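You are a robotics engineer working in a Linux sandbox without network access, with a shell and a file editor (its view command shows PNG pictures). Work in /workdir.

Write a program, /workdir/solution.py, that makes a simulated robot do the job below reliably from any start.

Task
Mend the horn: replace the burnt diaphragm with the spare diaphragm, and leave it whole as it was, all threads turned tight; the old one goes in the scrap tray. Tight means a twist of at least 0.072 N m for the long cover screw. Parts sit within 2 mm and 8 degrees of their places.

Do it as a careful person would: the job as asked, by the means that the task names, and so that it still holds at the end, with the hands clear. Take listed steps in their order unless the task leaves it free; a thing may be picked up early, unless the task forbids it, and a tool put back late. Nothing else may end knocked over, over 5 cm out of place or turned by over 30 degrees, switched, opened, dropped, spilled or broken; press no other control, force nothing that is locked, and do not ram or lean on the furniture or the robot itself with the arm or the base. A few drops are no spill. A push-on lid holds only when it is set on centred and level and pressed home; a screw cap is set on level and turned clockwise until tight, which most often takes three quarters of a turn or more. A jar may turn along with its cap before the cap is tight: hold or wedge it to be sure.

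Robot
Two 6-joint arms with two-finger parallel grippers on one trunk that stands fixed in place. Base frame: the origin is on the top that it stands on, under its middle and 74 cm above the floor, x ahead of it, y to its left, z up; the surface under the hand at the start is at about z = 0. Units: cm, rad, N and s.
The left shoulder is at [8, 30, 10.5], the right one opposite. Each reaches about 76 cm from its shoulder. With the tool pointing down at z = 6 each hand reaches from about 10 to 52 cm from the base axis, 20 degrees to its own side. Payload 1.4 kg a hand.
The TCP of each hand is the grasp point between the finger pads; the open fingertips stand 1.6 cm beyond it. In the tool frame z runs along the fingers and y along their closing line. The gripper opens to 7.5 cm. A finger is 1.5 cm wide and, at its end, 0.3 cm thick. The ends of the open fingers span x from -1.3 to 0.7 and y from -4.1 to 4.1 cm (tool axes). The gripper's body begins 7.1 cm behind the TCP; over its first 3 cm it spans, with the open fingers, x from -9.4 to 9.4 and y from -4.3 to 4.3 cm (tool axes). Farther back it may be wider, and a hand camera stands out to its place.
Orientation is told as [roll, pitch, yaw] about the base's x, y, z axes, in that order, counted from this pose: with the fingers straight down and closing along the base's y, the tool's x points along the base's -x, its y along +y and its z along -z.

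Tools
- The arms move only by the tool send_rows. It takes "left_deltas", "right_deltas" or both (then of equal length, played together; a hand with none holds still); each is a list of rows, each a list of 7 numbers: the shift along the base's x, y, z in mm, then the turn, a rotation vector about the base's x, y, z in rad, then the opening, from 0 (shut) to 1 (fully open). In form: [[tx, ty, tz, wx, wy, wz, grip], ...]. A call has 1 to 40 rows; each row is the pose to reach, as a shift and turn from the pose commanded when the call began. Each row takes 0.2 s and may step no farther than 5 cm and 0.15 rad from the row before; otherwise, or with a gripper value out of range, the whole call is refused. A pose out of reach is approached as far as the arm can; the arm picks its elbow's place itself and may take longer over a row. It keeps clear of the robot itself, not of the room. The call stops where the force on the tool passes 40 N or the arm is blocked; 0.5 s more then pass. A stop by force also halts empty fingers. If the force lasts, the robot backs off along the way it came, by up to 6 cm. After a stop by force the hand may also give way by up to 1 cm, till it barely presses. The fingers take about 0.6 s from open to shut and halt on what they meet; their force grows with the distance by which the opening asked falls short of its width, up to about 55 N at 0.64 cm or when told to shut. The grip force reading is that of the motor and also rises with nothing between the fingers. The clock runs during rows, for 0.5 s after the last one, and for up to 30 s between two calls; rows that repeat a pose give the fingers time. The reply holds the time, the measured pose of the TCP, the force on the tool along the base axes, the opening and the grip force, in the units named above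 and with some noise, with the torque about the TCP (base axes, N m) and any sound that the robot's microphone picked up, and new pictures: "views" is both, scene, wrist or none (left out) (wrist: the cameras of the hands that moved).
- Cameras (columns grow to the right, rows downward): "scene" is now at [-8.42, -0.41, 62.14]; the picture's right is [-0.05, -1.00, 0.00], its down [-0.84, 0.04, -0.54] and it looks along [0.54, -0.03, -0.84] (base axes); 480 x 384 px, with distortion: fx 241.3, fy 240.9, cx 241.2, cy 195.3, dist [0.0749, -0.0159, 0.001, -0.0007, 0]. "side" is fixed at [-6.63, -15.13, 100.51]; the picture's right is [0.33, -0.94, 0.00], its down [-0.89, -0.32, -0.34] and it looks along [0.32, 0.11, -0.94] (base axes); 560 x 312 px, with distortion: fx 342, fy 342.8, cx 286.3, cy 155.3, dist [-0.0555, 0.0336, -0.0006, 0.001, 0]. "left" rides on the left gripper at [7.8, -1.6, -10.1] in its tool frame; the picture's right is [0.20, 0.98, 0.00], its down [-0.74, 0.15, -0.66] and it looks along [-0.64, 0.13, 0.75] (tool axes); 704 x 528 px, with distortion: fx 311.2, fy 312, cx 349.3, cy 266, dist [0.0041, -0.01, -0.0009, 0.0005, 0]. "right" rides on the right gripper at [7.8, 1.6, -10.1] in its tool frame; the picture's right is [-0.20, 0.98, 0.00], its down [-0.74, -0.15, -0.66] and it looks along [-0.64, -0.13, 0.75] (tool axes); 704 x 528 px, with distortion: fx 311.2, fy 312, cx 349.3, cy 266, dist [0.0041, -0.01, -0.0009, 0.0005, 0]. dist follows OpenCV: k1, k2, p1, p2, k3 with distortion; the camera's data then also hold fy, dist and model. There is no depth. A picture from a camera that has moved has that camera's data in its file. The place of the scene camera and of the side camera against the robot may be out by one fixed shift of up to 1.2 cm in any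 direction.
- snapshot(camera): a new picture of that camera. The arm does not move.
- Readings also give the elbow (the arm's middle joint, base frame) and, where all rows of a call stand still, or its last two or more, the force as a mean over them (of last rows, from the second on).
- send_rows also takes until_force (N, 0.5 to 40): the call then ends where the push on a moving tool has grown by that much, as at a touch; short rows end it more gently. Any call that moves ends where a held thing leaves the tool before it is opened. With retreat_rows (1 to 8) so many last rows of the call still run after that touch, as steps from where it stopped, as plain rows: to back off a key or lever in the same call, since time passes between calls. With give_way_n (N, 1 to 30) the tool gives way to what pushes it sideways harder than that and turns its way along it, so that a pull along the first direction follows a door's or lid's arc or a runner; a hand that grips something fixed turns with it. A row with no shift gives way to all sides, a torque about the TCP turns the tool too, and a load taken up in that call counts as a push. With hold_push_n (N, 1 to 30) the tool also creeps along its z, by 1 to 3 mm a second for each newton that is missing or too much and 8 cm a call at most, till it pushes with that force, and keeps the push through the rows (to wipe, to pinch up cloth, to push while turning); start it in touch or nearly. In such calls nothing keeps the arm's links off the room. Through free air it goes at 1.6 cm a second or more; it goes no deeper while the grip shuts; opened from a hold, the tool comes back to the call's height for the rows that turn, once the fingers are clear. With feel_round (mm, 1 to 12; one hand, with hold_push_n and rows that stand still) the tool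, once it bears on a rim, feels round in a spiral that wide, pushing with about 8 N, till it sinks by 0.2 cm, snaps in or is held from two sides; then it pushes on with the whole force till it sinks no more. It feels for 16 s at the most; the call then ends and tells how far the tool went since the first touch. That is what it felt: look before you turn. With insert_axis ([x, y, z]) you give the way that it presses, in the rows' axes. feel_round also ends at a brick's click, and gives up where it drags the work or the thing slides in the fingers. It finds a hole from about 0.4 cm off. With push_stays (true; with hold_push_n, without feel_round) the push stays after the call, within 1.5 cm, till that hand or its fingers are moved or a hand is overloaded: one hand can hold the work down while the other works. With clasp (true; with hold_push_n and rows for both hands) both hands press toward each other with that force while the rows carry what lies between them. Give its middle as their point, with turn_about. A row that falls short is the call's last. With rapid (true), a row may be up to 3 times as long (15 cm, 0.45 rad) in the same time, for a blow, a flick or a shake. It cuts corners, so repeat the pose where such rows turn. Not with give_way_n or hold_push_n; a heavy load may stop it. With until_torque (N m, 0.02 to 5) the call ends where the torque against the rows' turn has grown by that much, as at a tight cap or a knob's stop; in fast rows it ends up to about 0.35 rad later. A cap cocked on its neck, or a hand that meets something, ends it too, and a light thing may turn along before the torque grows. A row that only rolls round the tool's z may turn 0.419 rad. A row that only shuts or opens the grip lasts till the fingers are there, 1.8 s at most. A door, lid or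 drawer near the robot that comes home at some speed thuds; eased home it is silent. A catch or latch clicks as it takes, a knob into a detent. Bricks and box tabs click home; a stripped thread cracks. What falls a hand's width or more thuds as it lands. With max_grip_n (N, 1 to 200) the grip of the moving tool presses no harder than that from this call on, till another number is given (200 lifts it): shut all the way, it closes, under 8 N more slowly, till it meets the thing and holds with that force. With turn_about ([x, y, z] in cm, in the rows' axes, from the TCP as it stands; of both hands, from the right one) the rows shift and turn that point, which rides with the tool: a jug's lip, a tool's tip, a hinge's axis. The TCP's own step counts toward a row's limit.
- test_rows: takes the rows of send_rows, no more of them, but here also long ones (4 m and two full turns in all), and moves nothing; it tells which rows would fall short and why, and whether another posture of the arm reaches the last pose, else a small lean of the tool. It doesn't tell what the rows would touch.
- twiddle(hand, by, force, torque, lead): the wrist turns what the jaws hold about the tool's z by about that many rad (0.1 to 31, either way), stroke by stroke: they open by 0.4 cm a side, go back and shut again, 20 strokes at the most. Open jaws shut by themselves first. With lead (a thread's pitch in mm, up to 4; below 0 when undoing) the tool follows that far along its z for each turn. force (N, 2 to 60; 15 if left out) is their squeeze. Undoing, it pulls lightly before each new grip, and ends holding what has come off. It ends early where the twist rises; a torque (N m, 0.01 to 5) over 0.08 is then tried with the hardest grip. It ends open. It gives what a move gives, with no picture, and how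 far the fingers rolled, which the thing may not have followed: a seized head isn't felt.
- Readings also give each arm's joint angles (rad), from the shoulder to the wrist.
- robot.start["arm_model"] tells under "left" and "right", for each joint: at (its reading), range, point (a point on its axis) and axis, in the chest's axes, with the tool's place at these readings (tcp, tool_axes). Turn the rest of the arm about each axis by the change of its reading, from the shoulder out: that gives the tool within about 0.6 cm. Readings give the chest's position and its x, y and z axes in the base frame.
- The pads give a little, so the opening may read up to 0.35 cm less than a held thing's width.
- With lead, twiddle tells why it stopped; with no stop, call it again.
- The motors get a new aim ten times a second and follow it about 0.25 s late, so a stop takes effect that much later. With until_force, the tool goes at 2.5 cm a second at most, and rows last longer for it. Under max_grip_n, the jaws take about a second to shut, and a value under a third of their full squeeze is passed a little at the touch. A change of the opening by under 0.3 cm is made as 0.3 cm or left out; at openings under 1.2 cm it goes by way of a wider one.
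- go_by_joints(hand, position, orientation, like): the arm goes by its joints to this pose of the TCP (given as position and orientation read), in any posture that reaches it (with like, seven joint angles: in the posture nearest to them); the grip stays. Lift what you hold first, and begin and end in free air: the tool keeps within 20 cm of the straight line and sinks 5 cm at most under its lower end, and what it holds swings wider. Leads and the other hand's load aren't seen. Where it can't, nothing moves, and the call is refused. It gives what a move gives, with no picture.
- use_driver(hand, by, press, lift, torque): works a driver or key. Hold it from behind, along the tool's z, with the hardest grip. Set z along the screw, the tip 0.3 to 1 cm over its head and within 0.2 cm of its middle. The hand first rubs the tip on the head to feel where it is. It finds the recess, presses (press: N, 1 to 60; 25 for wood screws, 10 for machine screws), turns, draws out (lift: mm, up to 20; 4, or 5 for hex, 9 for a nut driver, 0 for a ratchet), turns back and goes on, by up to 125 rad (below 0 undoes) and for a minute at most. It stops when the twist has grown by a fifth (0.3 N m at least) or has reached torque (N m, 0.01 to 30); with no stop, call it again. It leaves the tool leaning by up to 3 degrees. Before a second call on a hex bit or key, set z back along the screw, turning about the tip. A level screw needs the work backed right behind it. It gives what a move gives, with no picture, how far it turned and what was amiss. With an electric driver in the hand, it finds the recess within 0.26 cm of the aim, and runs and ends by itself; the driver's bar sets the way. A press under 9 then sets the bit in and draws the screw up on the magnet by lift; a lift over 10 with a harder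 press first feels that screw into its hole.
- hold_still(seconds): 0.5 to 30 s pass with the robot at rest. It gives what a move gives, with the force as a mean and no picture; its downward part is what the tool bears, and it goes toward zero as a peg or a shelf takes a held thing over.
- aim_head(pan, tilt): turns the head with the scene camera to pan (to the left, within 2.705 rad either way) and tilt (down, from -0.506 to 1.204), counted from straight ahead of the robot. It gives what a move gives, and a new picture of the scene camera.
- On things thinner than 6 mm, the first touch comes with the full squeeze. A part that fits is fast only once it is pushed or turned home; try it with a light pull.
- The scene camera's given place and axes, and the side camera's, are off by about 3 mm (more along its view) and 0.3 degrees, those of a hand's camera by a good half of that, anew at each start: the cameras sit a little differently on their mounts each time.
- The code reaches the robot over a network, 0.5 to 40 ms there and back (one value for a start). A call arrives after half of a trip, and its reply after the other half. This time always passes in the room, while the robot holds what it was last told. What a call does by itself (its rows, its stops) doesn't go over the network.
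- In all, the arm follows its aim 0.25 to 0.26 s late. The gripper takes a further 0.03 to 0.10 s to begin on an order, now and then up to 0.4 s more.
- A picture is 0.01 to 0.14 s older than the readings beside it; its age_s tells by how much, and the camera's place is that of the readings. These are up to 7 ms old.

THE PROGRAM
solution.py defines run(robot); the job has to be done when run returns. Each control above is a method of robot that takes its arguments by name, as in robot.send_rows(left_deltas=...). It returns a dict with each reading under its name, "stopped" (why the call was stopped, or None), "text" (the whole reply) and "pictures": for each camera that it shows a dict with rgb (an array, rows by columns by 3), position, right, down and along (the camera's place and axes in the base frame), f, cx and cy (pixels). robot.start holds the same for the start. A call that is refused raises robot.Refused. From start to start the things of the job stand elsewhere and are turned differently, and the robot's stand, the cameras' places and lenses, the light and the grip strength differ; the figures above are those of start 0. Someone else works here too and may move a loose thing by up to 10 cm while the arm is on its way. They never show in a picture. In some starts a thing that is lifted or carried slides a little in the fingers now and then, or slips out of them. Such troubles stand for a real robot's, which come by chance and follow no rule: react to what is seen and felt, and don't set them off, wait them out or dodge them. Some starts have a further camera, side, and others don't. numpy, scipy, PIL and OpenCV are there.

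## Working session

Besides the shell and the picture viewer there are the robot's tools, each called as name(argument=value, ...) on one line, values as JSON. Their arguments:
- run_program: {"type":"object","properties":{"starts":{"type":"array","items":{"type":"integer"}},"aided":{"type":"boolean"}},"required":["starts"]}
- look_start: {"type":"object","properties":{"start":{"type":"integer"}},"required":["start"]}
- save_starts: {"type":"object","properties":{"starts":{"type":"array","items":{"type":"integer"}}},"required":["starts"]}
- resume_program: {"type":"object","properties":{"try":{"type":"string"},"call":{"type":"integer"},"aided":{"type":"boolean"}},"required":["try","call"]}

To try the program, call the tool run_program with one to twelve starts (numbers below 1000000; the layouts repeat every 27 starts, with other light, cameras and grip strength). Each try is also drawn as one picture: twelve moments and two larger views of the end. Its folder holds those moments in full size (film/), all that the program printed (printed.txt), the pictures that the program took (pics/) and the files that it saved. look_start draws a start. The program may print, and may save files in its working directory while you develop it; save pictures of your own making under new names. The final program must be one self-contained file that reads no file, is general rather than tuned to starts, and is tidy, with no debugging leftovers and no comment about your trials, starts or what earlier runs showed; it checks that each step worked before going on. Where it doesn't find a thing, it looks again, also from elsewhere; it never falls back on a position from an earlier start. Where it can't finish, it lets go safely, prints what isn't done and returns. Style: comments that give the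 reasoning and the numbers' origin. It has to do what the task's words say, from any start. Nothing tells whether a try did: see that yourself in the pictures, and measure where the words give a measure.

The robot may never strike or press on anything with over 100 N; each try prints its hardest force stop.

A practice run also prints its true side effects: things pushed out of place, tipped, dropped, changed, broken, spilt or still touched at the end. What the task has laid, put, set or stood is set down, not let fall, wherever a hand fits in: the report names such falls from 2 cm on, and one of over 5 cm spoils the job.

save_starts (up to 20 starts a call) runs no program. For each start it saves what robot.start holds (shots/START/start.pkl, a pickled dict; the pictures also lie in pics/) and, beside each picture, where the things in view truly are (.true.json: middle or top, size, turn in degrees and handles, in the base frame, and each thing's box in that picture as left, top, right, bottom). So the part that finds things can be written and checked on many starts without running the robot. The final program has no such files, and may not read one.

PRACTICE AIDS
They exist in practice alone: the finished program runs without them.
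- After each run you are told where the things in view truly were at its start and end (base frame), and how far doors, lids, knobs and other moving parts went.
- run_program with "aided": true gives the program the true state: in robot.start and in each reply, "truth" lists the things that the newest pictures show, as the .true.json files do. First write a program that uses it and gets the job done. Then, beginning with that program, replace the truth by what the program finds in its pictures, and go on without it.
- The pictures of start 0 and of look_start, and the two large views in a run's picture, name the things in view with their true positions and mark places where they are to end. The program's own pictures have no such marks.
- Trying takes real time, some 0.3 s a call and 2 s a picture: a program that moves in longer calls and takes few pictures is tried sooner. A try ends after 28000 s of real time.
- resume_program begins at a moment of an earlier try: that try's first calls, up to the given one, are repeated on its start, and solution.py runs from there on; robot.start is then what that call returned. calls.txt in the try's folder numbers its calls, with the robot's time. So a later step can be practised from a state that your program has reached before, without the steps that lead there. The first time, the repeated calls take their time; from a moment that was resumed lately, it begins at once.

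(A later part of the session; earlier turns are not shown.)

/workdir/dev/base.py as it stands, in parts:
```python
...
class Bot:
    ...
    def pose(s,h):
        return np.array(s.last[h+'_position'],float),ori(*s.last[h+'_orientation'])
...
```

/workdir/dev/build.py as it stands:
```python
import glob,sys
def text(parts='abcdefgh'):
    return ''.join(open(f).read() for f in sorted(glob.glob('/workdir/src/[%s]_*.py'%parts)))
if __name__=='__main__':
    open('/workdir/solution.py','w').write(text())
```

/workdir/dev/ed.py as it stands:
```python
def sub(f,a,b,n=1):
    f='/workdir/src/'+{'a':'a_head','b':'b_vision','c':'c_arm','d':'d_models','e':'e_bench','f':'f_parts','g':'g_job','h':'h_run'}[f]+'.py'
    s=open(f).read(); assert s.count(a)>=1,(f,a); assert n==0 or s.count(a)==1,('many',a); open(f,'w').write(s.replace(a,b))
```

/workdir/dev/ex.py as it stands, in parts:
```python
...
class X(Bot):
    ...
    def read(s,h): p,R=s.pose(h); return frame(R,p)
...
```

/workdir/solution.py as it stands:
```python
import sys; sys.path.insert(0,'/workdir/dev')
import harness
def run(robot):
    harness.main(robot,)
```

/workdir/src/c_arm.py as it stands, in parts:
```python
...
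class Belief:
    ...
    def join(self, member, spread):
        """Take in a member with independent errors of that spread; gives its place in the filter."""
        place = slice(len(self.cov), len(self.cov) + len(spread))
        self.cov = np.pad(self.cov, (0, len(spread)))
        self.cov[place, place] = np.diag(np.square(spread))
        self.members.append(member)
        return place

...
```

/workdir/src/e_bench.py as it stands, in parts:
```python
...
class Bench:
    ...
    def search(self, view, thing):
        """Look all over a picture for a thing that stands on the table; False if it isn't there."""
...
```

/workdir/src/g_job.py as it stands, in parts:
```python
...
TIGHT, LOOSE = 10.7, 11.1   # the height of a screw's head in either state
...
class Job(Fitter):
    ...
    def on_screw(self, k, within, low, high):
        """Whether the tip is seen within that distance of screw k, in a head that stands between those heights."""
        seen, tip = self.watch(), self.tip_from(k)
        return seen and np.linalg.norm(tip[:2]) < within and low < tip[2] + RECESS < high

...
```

```bash
cd /workdir; cat dev/tight.py | head -40; for s in 55 82 58 85 112 63 64 100 101 102 103 104; do echo "-- $s"; python dev/tight.py 071_start$s; done 2>&1 | cut -c1-220
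```

```text
import glob,re,sys,numpy as np
for f in sorted(sum((glob.glob('/workdir/runs/%s*/[lp]*.txt'%p) for p in sys.argv[1:]),[])):
    L=open(f).read().split('\n'); o=[]
    for i,l in enumerate(L):
        if re.search(r'> run_driver\(\d, True',l):
            j=next(j for j in range(i,len(L)) if ' l horn' in L[j]); v=np.array(re.search(r'step \[(.*?)\]',L[j]).group(1).split(),float)
            P=[x for x in L[i:j] if x.strip().startswith('p (')]; m=re.search(r'F \[(.*?)\] \[(.*?)\]',P[-2]); F=eval(m.group(1)); T=eval(m.group(2))
            o.append('%5.1f n%d F%4.1f T%.2f'%(v[5],len(P)-1,F[2],T[2]))
    if o: print('%-12s'%f.split('/')[3],' | '.join(o))
-- 55
071_start55   -0.1 n6 F11.1 T0.05 |  -0.0 n6 F 9.1 T0.07 |  -3.0 n6 F12.2 T0.05
-- 82
071_start82   -0.0 n7 F10.3 T0.07 |  -0.0 n6 F 8.7 T0.10 |  -0.1 n7 F10.1 T0.15
-- 58
071_start58    0.0 n5 F 0.3 T0.01 |  -0.0 n4 F11.3 T0.37 |  -0.0 n7 F10.9 T0.13 |  -0.0 n5 F 1.4 T0.05 |  -1.1 n5 F 0.4 T0.13 |  -0.0 n3 F 9.7 T0.37 |   0.0 n2 F 4.8 T0.37
-- 85
071_start85   -0.0 n5 F 1.8 T0.06 |   0.0 n5 F 1.7 T0.05 |  -0.1 n3 F 8.7 T0.22 |  -0.1 n2 F 3.8 T0.28 |  -0.1 n7 F10.9 T0.09 |  -0.0 n5 F-0.1 T-0.03 |  -0.7 n4 F10.9 T0.12
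-- 112
071_start112   0.0 n5 F 0.0 T0.01 |  -0.1 n5 F 1.7 T0.13 |  -5.1 n2 F 2.9 T0.19 |  -0.0 n6 F 9.9 T0.18 |  -0.0 n2 F 6.9 T0.16 |  -0.0 n5 F-1.0 T0.05 |  -0.1 n4 F 9.9 T0.13
-- 63
071_start63   -0.1 n7 F 9.9 T0.15 |  -0.1 n7 F10.4 T0.11 |  -0.2 n6 F 8.2 T0.21
-- 64
071_start64   -0.1 n6 F10.2 T0.13 |  -0.1 n6 F11.3 T0.15 |  -0.1 n7 F11.3 T0.06
-- 100
071_start100  -0.1 n6 F10.5 T0.12 |  -0.1 n7 F 9.9 T0.19 |  -0.1 n7 F11.2 T0.05
-- 101
071_start101  -0.1 n7 F 9.4 T0.07 |  -0.1 n6 F 9.9 T0.17 |  -0.1 n7 F11.7 T0.13 |   0.0 n3 F-0.5 T0.32 |  -0.0 n3 F 8.2 T0.27
-- 102
071_start102  -0.0 n7 F10.7 T0.08 |  -0.0 n7 F12.7 T0.05 |  -0.1 n7 F11.2 T0.07
-- 103
071_start103  -0.1 n7 F10.0 T0.07 |  -0.0 n7 F11.2 T0.12 |  -0.1 n7 F10.4 T0.13
-- 104
071_start104  -0.1 n8 F 8.9 T0.14 |  -0.0 n7 F10.0 T0.09 |  -0.1 n7 F11.0 T0.14
```

```bash
cd /workdir; grep -n "STEP 11" runs/071_start85/log.txt; awk '/STEP 11/,/STEP 12/' runs/071_start85/log.txt | grep -v "^ *\. \|^ *\.  \|settle\|aim_driver" | cut -c1-170 | head -150
```

```text
383:=== STEP 11 tighten the cover screws call 402 t 670.1 real 880
=== STEP 11 tighten the cover screws call 402 t 670.1 real 880
> inspect(horn, left) #402 t670
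> drive(2, True) #405 t678
 > sink_tip(2) #421 t699
  = right.dip(-1.22, [13.19 -0.05  8.65]) 0.12 at [ 25.63 -17.56  26.51] w 4.16 F [-1.8, -2.1, 2.0] calls 3
  p (2, 4, 4) tip [-0.04  0.13 10.79] F [-0.4, 1.5, -0.6] [0.09, 0.01, -0.04]
 = on_screw(2, 0.25, 10.45, 11.35) True [-0.08  0.06 10.76]
 > run_driver(2, True) #426 t704
  p (7, 7) tip [-0.15  0.25 10.77] F [0.1, 1.5, 3.5] [0.01, 0.05, 0.02]
  p (10, 10) tip [-0.22  0.45 10.69] F [1.3, 2.1, 5.1] [0.15, -0.2, 0.03]
  p (13, 13) tip [-0.4   0.56 10.45] F [2.5, 1.0, 5.4] [0.29, -0.23, 0.01]
  p (17, 17) tip [-0.59  0.8  10.39] F [2.2, 3.6, 8.5] [0.3, -0.32, -0.01]
  p (13, 10, 7, 5, 5) tip [-0.1   0.13 10.53] F [1.8, 0.6, 1.8] [0.09, -0.17, 0.06]
 < run_driver False
 p (3, 0, 0) tip [ 0.03 -0.2  10.63] F [-0.6, 1.5, -6.6] [0.07, -0.1, -0.06]
 = right.dip(1.67, [13.19 -0.05  8.64]) 0.08 at [ 24.55 -18.32  28.2 ] w 4.16 F [-0.8, 0.5, -3.1] calls 3
 > sink_tip(2) #455 t736
  = right.dip(-1.14, [13.22 -0.04  8.59]) 0.11 at [ 25.7  -17.69  26.31] w 4.16 F [-2.3, -3.5, 1.6] calls 3
  p (2, 4, 4) tip [-0.15  0.15 10.62] F [0.1, 1.9, 0.8] [0.05, -0.11, -0.02]
 = on_screw(2, 0.25, 10.45, 11.35) True [-0.07  0.07 10.58]
 > run_driver(2, True) #460 t741
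  p (7, 7) tip [-0.12  0.21 10.55] F [0.7, 0.5, 4.1] [0.13, -0.1, 0.02]
  p (10, 10) tip [-0.2   0.44 10.38] F [0.5, 0.6, 5.2] [0.16, -0.15, 0.0]
  p (13, 13) tip [-0.38  0.56 10.24] F [0.9, 2.2, 7.0] [0.27, -0.2, 0.0]
  p (17, 17) tip [-0.55  0.74 10.1 ] F [1.9, 2.1, 10.5] [0.29, -0.18, -0.02]
  p (13, 10, 7, 5, 5) tip [-0.07  0.1  10.33] F [0.1, -0.4, 1.7] [-0.07, 0.11, 0.05]
 < run_driver False
 p (3, 0, 0) tip [ 0.03 -0.18 10.35] F [-0.8, 1.7, -0.7] [-0.03, 0.1, -0.03]
 = right.dip(1.95, [13.22 -0.04  8.59]) -0.11 at [ 24.41 -18.75  28.35] w 4.16 F [-1.1, 1.8, -1.2] calls 3
 > sink_tip(2) #480 t766
  = right.dip(-0.98, [13.2  -0.05  8.62]) 0.15 at [ 25.94 -17.61  26.29] w 4.16 F [-1.4, -2.3, -1.9] calls 3
  p (2, 4, 4) tip [-0.11  0.11 10.37] F [1.4, -0.2, 0.1] [0.14, -0.18, 0.04]
 = on_screw(2, 0.25, 10.45, 11.35) True [-0.12  0.06 10.33]
 > run_driver(2, True) #485 t771
  p (7, 7) tip [-0.17  0.27 10.3 ] F [0.9, -0.4, 2.9] [0.14, -0.15, 0.03]
  p (10, 10) tip [-0.28  0.46 10.14] F [1.4, -0.5, 2.8] [0.21, -0.11, 0.19]
   ## 488 heard: click
  p (13, 13) tip [-0.54  0.61 10.02] F [1.8, 0.6, 8.7] [0.12, -0.02, 0.22]
  p (13, 10, 7, 5, 5) tip [-0.3   0.35 10.3 ] F [-0.9, -1.1, 0.8] [-0.17, 0.02, 0.04]
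  = on_screw(2, 0.45, 10.50, 10.90) False [-0.36  0.22 10.18]
 < run_driver False
 p (3, 0, 0) tip [-0.24 -0.1  10.19] F [0.9, -1.0, -1.3] [-0.21, 0.0, 0.06]
 = right.dip(2.11, [13.21 -0.05  8.61]) -0.07 at [ 24.14 -18.51  28.37] w 4.16 F [0.0, 0.3, -1.9] calls 3
 > sink_tip(2) #504 t794
  = right.dip(-0.88, [13.2  -0.04  8.61]) 0.09 at [ 25.92 -17.64  26.34] w 4.16 F [-1.6, -2.0, -0.9] calls 3
  p (2, 4, 4) tip [ 0.15  0.05 10.6 ] F [-0.6, 0.2, 0.3] [-0.02, 0.06, 0.0]
 = on_screw(2, 0.25, 10.45, 11.35) False [ 0.27 -0.04 10.6 ]
 p (3, 0, 0) tip [ 0.39 -0.28 10.63] F [0.5, -0.1, -2.4] [-0.05, 0.08, 0.07]
 = right.dip(1.67, [13.19 -0.04  8.62]) 0.03 at [ 24.83 -18.49  28.23] w 4.16 F [-0.4, 0.8, -1.0] calls 3
 > sink_tip(2) #525 t819
  = right.dip(-1.23, [13.19 -0.02  8.64]) -0.06 at [ 25.72 -17.45  26.17] w 4.16 F [-0.9, -0.6, -3.1] calls 3
  p (2, 4, 4) tip [-0.15  0.34 10.39] F [0.6, -0.4, 1.2] [0.07, -0.03, 0.02]
 = on_screw(2, 0.25, 10.45, 11.35) False [-0.16  0.26 10.36]
 p (3, 0, 0) tip [-0.04  0.02 10.41] F [-0.8, -0.3, -2.4] [-0.01, 0.03, 0.03]
 = right.dip(1.89, [13.19 -0.02  8.63]) 0.06 at [ 24.49 -18.38  28.14] w 4.16 F [-0.3, 2.6, -2.1] calls 3
 > sink_tip(2) #543 t841
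  = right.dip(-0.97, [13.2  -0.04  8.61]) 0.06 at [ 25.78 -17.57  26.1 ] w 4.16 F [-0.5, -2.0, -0.4] calls 3
  p (2, 4, 4) tip [-0.13  0.21 10.31] F [0.3, -1.0, 0.8] [-0.02, 0.07, 0.01]
 = on_screw(2, 0.25, 10.45, 11.35) True [-0.02  0.13 10.35]
 > run_driver(2, True) #548 t846
  p (7, 7) tip [-0.11  0.33 10.25] F [-0.4, -0.2, 4.2] [0.07, -0.11, 0.05]
   ## 550 heard: click
  p (10, 10) tip [-0.3   0.5  10.13] F [0.5, 0.5, 3.8] [0.03, -0.17, 0.28]
  p (13, 10, 7, 5, 5) tip [-0.26  0.44 10.28] F [1.7, 0.1, 2.1] [-0.1, -0.19, 0.05]
  = on_screw(2, 0.45, 10.50, 10.90) True [-0.12  0.26 10.26]
 < run_driver True
 p (3, 0, 0) tip [ 0.04 -0.13 10.32] F [0.0, -0.2, -2.5] [-0.12, -0.07, 0.05]
 = right.dip(1.98, [13.2  -0.04  8.61]) 0.00 at [ 24.27 -18.3   28.27] w 4.16 F [-0.2, 1.1, -2.8] calls 3
> drive(0, True) #557 t856
  .M 561 l horn 1.00/220 step [ 0.3 -0.2  0.2  0.   0.1 -2. ] sd [0.6 0.4 0.4 0.2 0.1 0.2] ERR [-11.6   1.9  -0.1] mm yaw 0 tilt 0
 > sink_tip(0) #568 t874
  = right.dip(-1.27, [13.25 -0.02  8.56]) 0.25 at [ 31.84 -14.49  26.43] w 4.16 F [-5.2, -3.3, 0.7] calls 3
  p (2, 4, 4) tip [-0.01  0.22 10.75] F [0.2, -0.4, 0.5] [0.03, -0.06, -0.03]
 = on_screw(0, 0.25, 10.45, 11.35) True [-0.04  0.11 10.73]
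 > run_driver(0, True) #573 t879
  p (7, 7) tip [-0.12  0.25 10.69] F [0.7, 1.2, 3.0] [0.12, -0.14, -0.01]
  p (10, 10) tip [-0.15  0.38 10.6 ] F [1.5, -0.3, 5.5] [0.07, -0.06, 0.06]
  p (13, 13) tip [-0.33  0.48 10.46] F [2.7, 0.1, 8.3] [0.09, -0.16, 0.06]
  p (17, 17) tip [-0.47  0.57 10.12] F [2.5, -0.1, 11.4] [0.12, -0.15, 0.03]
  p (17, 17) tip [-0.49  0.6  10.07] F [3.5, 1.0, 10.4] [0.16, -0.31, 0.01]
  p (17, 17) tip [-0.5  0.6 10. ] F [3.5, -0.4, 10.8] [0.41, -0.14, 0.42]
   ## 580 heard: click
  p (17, 17) tip [-0.5   0.58  9.99] F [3.1, 1.0, 10.9] [0.14, -0.22, 0.09]
  p (13, 10, 7, 5, 5) tip [-0.13  0.26 10.27] F [1.8, 0.5, 1.0] [-0.04, -0.24, 0.06]
  = on_screw(0, 0.45, 10.50, 10.90) True [-0.15  0.1  10.23]
 < run_driver True
 p (3, 0, 0) tip [-0.05 -0.1  10.29] F [1.2, 0.3, -4.3] [-0.06, -0.17, 0.09]
 = right.dip(2.01, [13.26 -0.01  8.53]) -0.01 at [ 30.78 -15.    28.11] w 4.16 F [1.3, 0.6, -3.8] calls 3
> drive(1, True) #587 t893
 > sink_tip(1) #597 t909
  = right.dip(-1.28, [13.25 -0.03  8.5 ]) 0.21 at [ 25.64 -10.28  26.54] w 4.16 F [-3.5, -3.7, 3.2] calls 3
  p (2, 4, 4) tip [-0.08  0.21 10.75] F [-0.1, 1.4, 1.8] [0.03, -0.02, -0.05]
 = on_screw(1, 0.25, 10.45, 11.35) True [-0.03  0.2  10.77]
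 > run_driver(1, True) #602 t914
  p (7, 7) tip [-0.17  0.35 10.74] F [0.0, 0.9, 2.2] [0.17, -0.1, 0.02]
  p (10, 10) tip [-0.26  0.55 10.65] F [1.9, 0.2, 5.0] [0.03, -0.1, 0.05]
  p (13, 13) tip [-0.54  0.56 10.47] F [2.3, 0.7, 7.6] [0.2, -0.04, -0.01]
  p (17, 17) tip [-0.78  0.74 10.12] F [3.5, 2.3, 11.0] [0.23, -0.26, 0.07]
  p (13, 10, 7, 5, 5) tip [-0.11  0.29 10.52] F [0.0, 0.2, -0.1] [0.11, -0.12, -0.03]
 < run_driver False
 p (3, 0, 0) tip [ 0.04  0.06 10.56] F [-0.4, -0.2, -4.5] [0.01, -0.04, -0.04]
 = right.dip(1.74, [13.26 -0.03  8.49]) 0.01 at [ 24.89 -11.06  28.2 ] w 4.16 F [0.3, 0.9, -3.1] calls 3
 > sink_tip(1) #624 t940
  = right.dip(-1.20, [13.31 -0.06  8.41]) 0.10 at [ 25.61 -10.38  26.24] w 4.16 F [-1.1, -1.4, -0.3] calls 3
  p (2, 4, 4) tip [-0.17  0.13 10.47] F [0.0, -0.3, 0.6] [-0.05, 0.0, 0.04]
 = on_screw(1, 0.25, 10.45, 11.35) True [-0.16  0.1  10.47]
 > run_driver(1, True) #629 t945
  p (7, 7) tip [-0.29  0.27 10.45] F [0.0, -0.8, 3.0] [0.12, -0.06, -0.01]
  p (10, 10) tip [-0.4   0.43 10.36] F [0.5, -1.2, 5.0] [0.01, 0.02, 0.03]
  p (13, 13) tip [-0.61  0.46 10.14] F [1.5, 1.1, 8.6] [0.13, -0.03, 0.03]
   ## 633 heard: click
  p (17, 17) tip [-0.94  0.47  9.79] F [0.6, 1.8, 10.9] [0.16, -0.17, 0.12]
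  p (13, 10, 7, 5, 5) tip [-0.42  0.28 10.29] F [0.2, -0.7, 2.5] [-0.16, -0.15, -0.01]
   .w 635 l horn 0.95/196 step [-2.1 -0.9  0.2  0.1 -0.2 -0.7] sd [0.3 0.3 0.3 0.1 0.1 0.1] ERR [-9.1  2.6 -0.1] mm yaw 2 tilt 0
  = on_screw(1, 0.45, 10.50, 10.90) True [-0.18  0.2  10.2 ]
 < run_driver True
 p (3, 0, 0) tip [-0.02 -0.05 10.28] F [0.2, -2.5, -3.8] [-0.27, -0.21, 0.08]
 = right.dip(2.02, [13.31 -0.06  8.41]) 0.06 at [ 24.63 -11.09  28.13] w 4.16 F [0.0, 0.3, -1.4] calls 3
=== STEP 12 put the driver back call 641 t 961.6 real 1375
```

```bash
cd /workdir; for s in 58 101; do echo "---- $s"; awk '/STEP 11/,/STEP 12/' runs/071_start$s/log.txt | grep -v "^ *\. \|^ *\.  \|settle\|aim_driver" | cut -c1-150 | grep -B26 -A3 "^\[turn\] horn"; done
```

```text
---- 58
 > run_driver(1, True) #598 t940
  p (7, 7) tip [-0.09  0.23 10.61] F [1.3, 0.6, 1.4] [0.15, -0.1, 0.05]
  p (10, 10) tip [-0.25  0.39 10.58] F [-0.9, -0.4, 4.4] [0.14, 0.01, -0.02]
  p (13, 13) tip [-0.44  0.47 10.43] F [1.9, 1.0, 9.4] [0.05, -0.01, 0.11]
  p (17, 17) tip [-0.69  0.55 10.18] F [3.4, -1.0, 11.4] [0.36, 0.23, 0.63]
   ## 603 heard: click
  p (13, 10, 7, 5, 5) tip [-0.18  0.03 10.44] F [0.3, -0.2, 0.4] [-0.03, 0.04, 0.13]
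 < run_driver False
 p (3, 0, 0) tip [-0.02 -0.2  10.47] F [0.2, 0.6, -2.3] [-0.02, 0.02, 0.11]
 = right.dip(1.83, [13.26  0.02  9.64]) -0.66 at [ 24.31 -11.59  30.13] w 4.16 F [-0.2, 0.4, -3.8] calls 3
 .M 608 l horn 0.97/205 step [-18.5 -15.5  -0.2  -0.    0.1  -1.1] sd [0.2 0.3 0.3 0.1 0.1 0.1] ERR [-12.6   2.7  -0. ] mm yaw -0 tilt 0
 > sink_tip(1) #623 t970
  = right.dip(-1.20, [13.24  0.01  9.65]) 0.05 at [ 23.55 -11.99  26.91] w 4.16 F [-2.0, -1.6, -2.4] calls 3
  p (2, 4, 4) tip [-0.14  0.1  10.42] F [-0.1, -0.4, -0.9] [0.01, 0.04, 0.05]
 = on_screw(1, 0.25, 10.45, 11.35) True [-0.12  0.04 10.38]
 > run_driver(1, True) #628 t976
  p (7, 7) tip [-0.21  0.22 10.4 ] F [1.0, -0.7, 1.9] [0.01, 0.01, 0.1]
  p (10, 10) tip [-0.53  0.37 10.32] F [1.4, -2.5, 8.1] [0.0, 0.67, 0.6]
   ## 631 heard: click
  p (13, 13) tip [-2.76  1.15 10.02] F [-0.9, -0.3, 9.7] [0.01, 0.5, 0.37]
  p (13, 10, 7, 5, 5) tip [-2.58  1.24 10.36] F [-0.7, -2.8, 2.2] [-0.37, 0.03, 0.08]
   X  633 l horn 0.01/2 step [ 0.  0. -0. -0. -0. -0.] sd [0.3 0.3 0.3 0.1 0.1 0.2] ERR [ 67.  -25.9  -0. ] mm yaw 92 tilt 0
  = on_screw(1, 0.45, 10.50, 10.90) False [-2.58  1.24 10.36]
 < run_driver False
 p (3, 0, 0) tip [-2.39  1.02 10.37] F [0.4, -2.4, -2.0] [-0.43, -0.05, 0.1]
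 = right.dip(1.93, [13.25  0.01  9.65]) -0.01 at [ 20.9  -12.46  28.84] w 4.16 F [1.5, -0.8, -1.0] calls 3
[turn] horn [-82.  26.   0.  -0.   0. -92.] ERR [-14.1   2.4   1. ] mm yaw -0 tilt 0
 > sink_tip(1) #652 t1012
  = right.dip(-0.91, [13.1   0.01 10.4 ]) 0.03 at [ 20.96 -10.59  27.2 ] w 4.16 F [0.2, -2.8, -3.5] calls 3
  p (2, 4, 4) tip [-0.08 -0.13 10.41] F [0.6, 0.6, -0.6] [0.09, -0.09, 0.02]
---- 101
 = on_screw(1, 0.25, 10.45, 11.35) True [-0.11  0.05 10.63]
 > run_driver(1, True) #583 t882
  p (7, 7) tip [-0.17  0.15 10.62] F [1.6, 1.5, 4.3] [0.13, -0.17, -0.01]
  p (10, 10) tip [-0.28  0.29 10.56] F [1.0, 1.2, 4.8] [0.19, -0.13, 0.04]
  p (13, 13) tip [-0.47  0.3  10.38] F [0.9, 0.4, 6.1] [0.11, -0.02, 0.06]
  p (17, 17) tip [-0.61  0.4  10.1 ] F [2.2, 3.1, 11.0] [0.3, -0.28, 0.01]
  p (17, 17) tip [-0.62  0.39 10.05] F [2.4, 2.5, 10.6] [0.34, -0.25, 0.05]
  p (17, 17) tip [-0.6   0.36 10.01] F [2.0, 1.0, 10.5] [0.21, 0.03, 0.49]
   ## 590 heard: click
  p (17, 17) tip [-0.61  0.32  9.98] F [1.0, 1.8, 11.7] [0.17, -0.16, 0.13]
  p (13, 10, 7, 5, 5) tip [-0.34  0.23 10.27] F [1.2, 0.5, 0.0] [0.11, -0.28, 0.02]
  = on_screw(1, 0.45, 10.50, 10.90) False [-0.22  0.06 10.11]
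 < run_driver False
 p (3, 0, 0) tip [-0.1  -0.11 10.19] F [1.1, 0.5, -4.9] [-0.1, -0.18, 0.03]
 = right.dip(2.11, [13.41  0.01  8.13]) -0.07 at [24.52 -7.56 28.2 ] w 4.17 F [1.2, 0.4, -2.1] calls 3
 > sink_tip(1) #610 t915
  = right.dip(-1.05, [13.4  -0.01  8.13]) 0.13 at [25.79 -6.52 26.17] w 4.17 F [-1.7, -1.4, -2.9] calls 3
  p (2, 4, 4) tip [-0.08  0.07 10.48] F [2.3, 1.1, 1.1] [0.15, -0.09, 0.03]
 = on_screw(1, 0.25, 10.45, 11.35) True [-0.02  0.04 10.49]
 > run_driver(1, True) #615 t920
  p (7, 7) tip [-0.26  0.18 10.4 ] F [-0.2, -3.4, 3.1] [0.17, 0.49, 0.58]
  p (10, 10) tip [-2.17  1.25 10.27] F [-0.7, -0.4, 8.2] [0.15, 0.35, 0.64]
  p (13, 10, 7, 5, 5) tip [-2.07  1.13 10.33] F [-1.6, -0.4, -0.5] [0.13, 0.25, 0.32]
 < run_driver False
 p (3, 0, 0) tip [-1.9   0.97 10.41] F [-1.6, -0.5, -2.0] [-0.02, 0.34, 0.26]
 = right.dip(1.89, [13.4  -0.01  8.13]) 0.08 at [23.73 -6.5  27.9 ] w 4.17 F [-0.8, 2.3, -1.8] calls 3
[turn] horn [ -84.   38.    0.   -0.    0. -107.] ERR [-5.4 -8.5  0.3] mm yaw -0 tilt 0
 > sink_tip(1) #633 t950
  = right.dip(-1.05, [13.41 -0.03  8.05]) 0.11 at [23.33 -5.39 26.09] w 4.17 F [0.0, -2.4, -0.6] calls 3
  p (2, 4, 4) tip [-0.02 -0.15 10.4 ] F [2.0, 0.6, 3.0] [-0.04, 0.06, 0.09]
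```

```bash
cd /workdir; cat > /tmp/slip.py <<'EE'
import glob,re,numpy as np
rows=[]
for f in sorted(glob.glob('/workdir/runs/0[5-7]*/log.txt')):
    L=open(f).read().split('\n')
    for i,l in enumerate(L):
        m=re.search(r'> run_driver\((\d), (\w+)',l)
        if not m: continue
        v=lambda s:np.array(re.search(r'\[(.*?)\]',s).group(1).split(),float)
        k=next((k for k in range(i-1,i-8,-1) if 'on_screw' in L[k]),None)
        if k is None: continue
        s=v(L[k][L[k].index(')'):])
        j=next((j for j in range(i,len(L)) if '< run_driver' in L[j]),None)
        if j is None: continue
        P=[(eval(re.search(r'p (\(.*?\))',x).group(1))[0],v(x[x.index('tip'):])) for x in L[i:j] if x.strip().startswith('p (')][:-1]
        d=[(F,np.linalg.norm((t-s)*[1,1,.5])) for F,t in P]
        click=any('click' in x for x in L[i:j])
        os_=[x for x in L[i:j] if 'on_screw' in x]
        rows.append((f.split('/')[3],m.group(1),m.group(2),'True' in L[j],click,d,os_[0].split(')')[1] if os_ else ''))
print(len(rows))
for F in (7,10,13,15,17):
    x=[dd for r in rows if r[3] for f,dd in r[5] if f==F]
    print(F,len(x),np.percentile(x,[50,90,99,100]).round(2))
for r in rows:
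    if not r[3]: print(r[0],r[1],r[2],'click' if r[4] else '-',' '.join('%d:%.2f'%x for x in r[5][:4]),'last %d:%.2f'%r[5][-1],r[6])
z=[float(r[6].split()[-1].strip(']')) if r[6].split()[-1]!=']' else float(r[6].split()[-2]) for r in rows if r[3] and r[2]=='True']
print('tight z',np.percentile(z,[0,5,50,95,100]))
z=[float(r[6].split()[-1].strip(']')) if r[6].split()[-1]!=']' else float(r[6].split()[-2]) for r in rows if r[3] and r[2]=='False']
print('loose z',np.percentile(z,[0,5,50,95,100]))
EE
python /tmp/slip.py
```

```text
284
7 268 [0.05 0.13 0.23 0.23]
10 268 [0.09 0.27 0.47 0.63]
13 264 [0.13 0.35 0.6  0.64]
15 705 [0.2  0.43 0.74 0.78]
17 458 [0.34 0.48 0.79 0.97]
057_start21 0 True - 7:0.12 10:0.44 13:0.45 17:0.50 last 17:0.61 
062_start42 1 False - 7:0.02 10:0.14 13:0.54 15:2.96 last 15:2.96 
071_start101 1 True click 7:0.12 10:0.30 13:0.46 17:0.67 last 17:0.65  False [-0.22  0.06 10.11]
071_start101 1 True - 7:0.28 10:2.47 last 10:2.47 
071_start112 2 True - 7:0.21 10:0.37 13:0.59 17:0.91 last 17:0.91 
071_start112 2 True - 7:0.23 10:0.38 13:0.63 17:0.93 last 17:0.93 
071_start112 0 True click 7:0.13 10:0.31 13:0.45 17:0.68 last 17:0.69  False [-0.05 -0.09 10.05]
071_start112 1 True - 7:0.18 10:0.36 13:0.53 17:0.80 last 17:0.80 
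071_start58 2 True - 7:0.22 10:0.46 13:0.58 17:0.90 last 17:0.90 
071_start58 1 True - 7:0.21 10:0.35 13:0.60 17:0.87 last 17:0.87 
071_start58 1 True click 7:0.15 10:0.37 13:0.56 17:0.83 last 17:0.83 
071_start58 1 True click 7:0.20 10:0.53 13:2.87 last 13:2.87  False [-2.58  1.24 10.36]
071_start85 2 True - 7:0.20 10:0.42 13:0.61 17:0.92 last 17:0.92 
071_start85 2 True - 7:0.15 10:0.40 13:0.60 17:0.86 last 17:0.86 
071_start85 2 True click 7:0.22 10:0.44 13:0.71 last 13:0.71  False [-0.36  0.22 10.18]
071_start85 1 True - 7:0.21 10:0.42 13:0.64 17:0.98 last 17:0.98 
tight z [10.2   10.313 10.38  10.47  10.51 ]
loose z [10.68 10.73 10.79 10.89 10.93]
```

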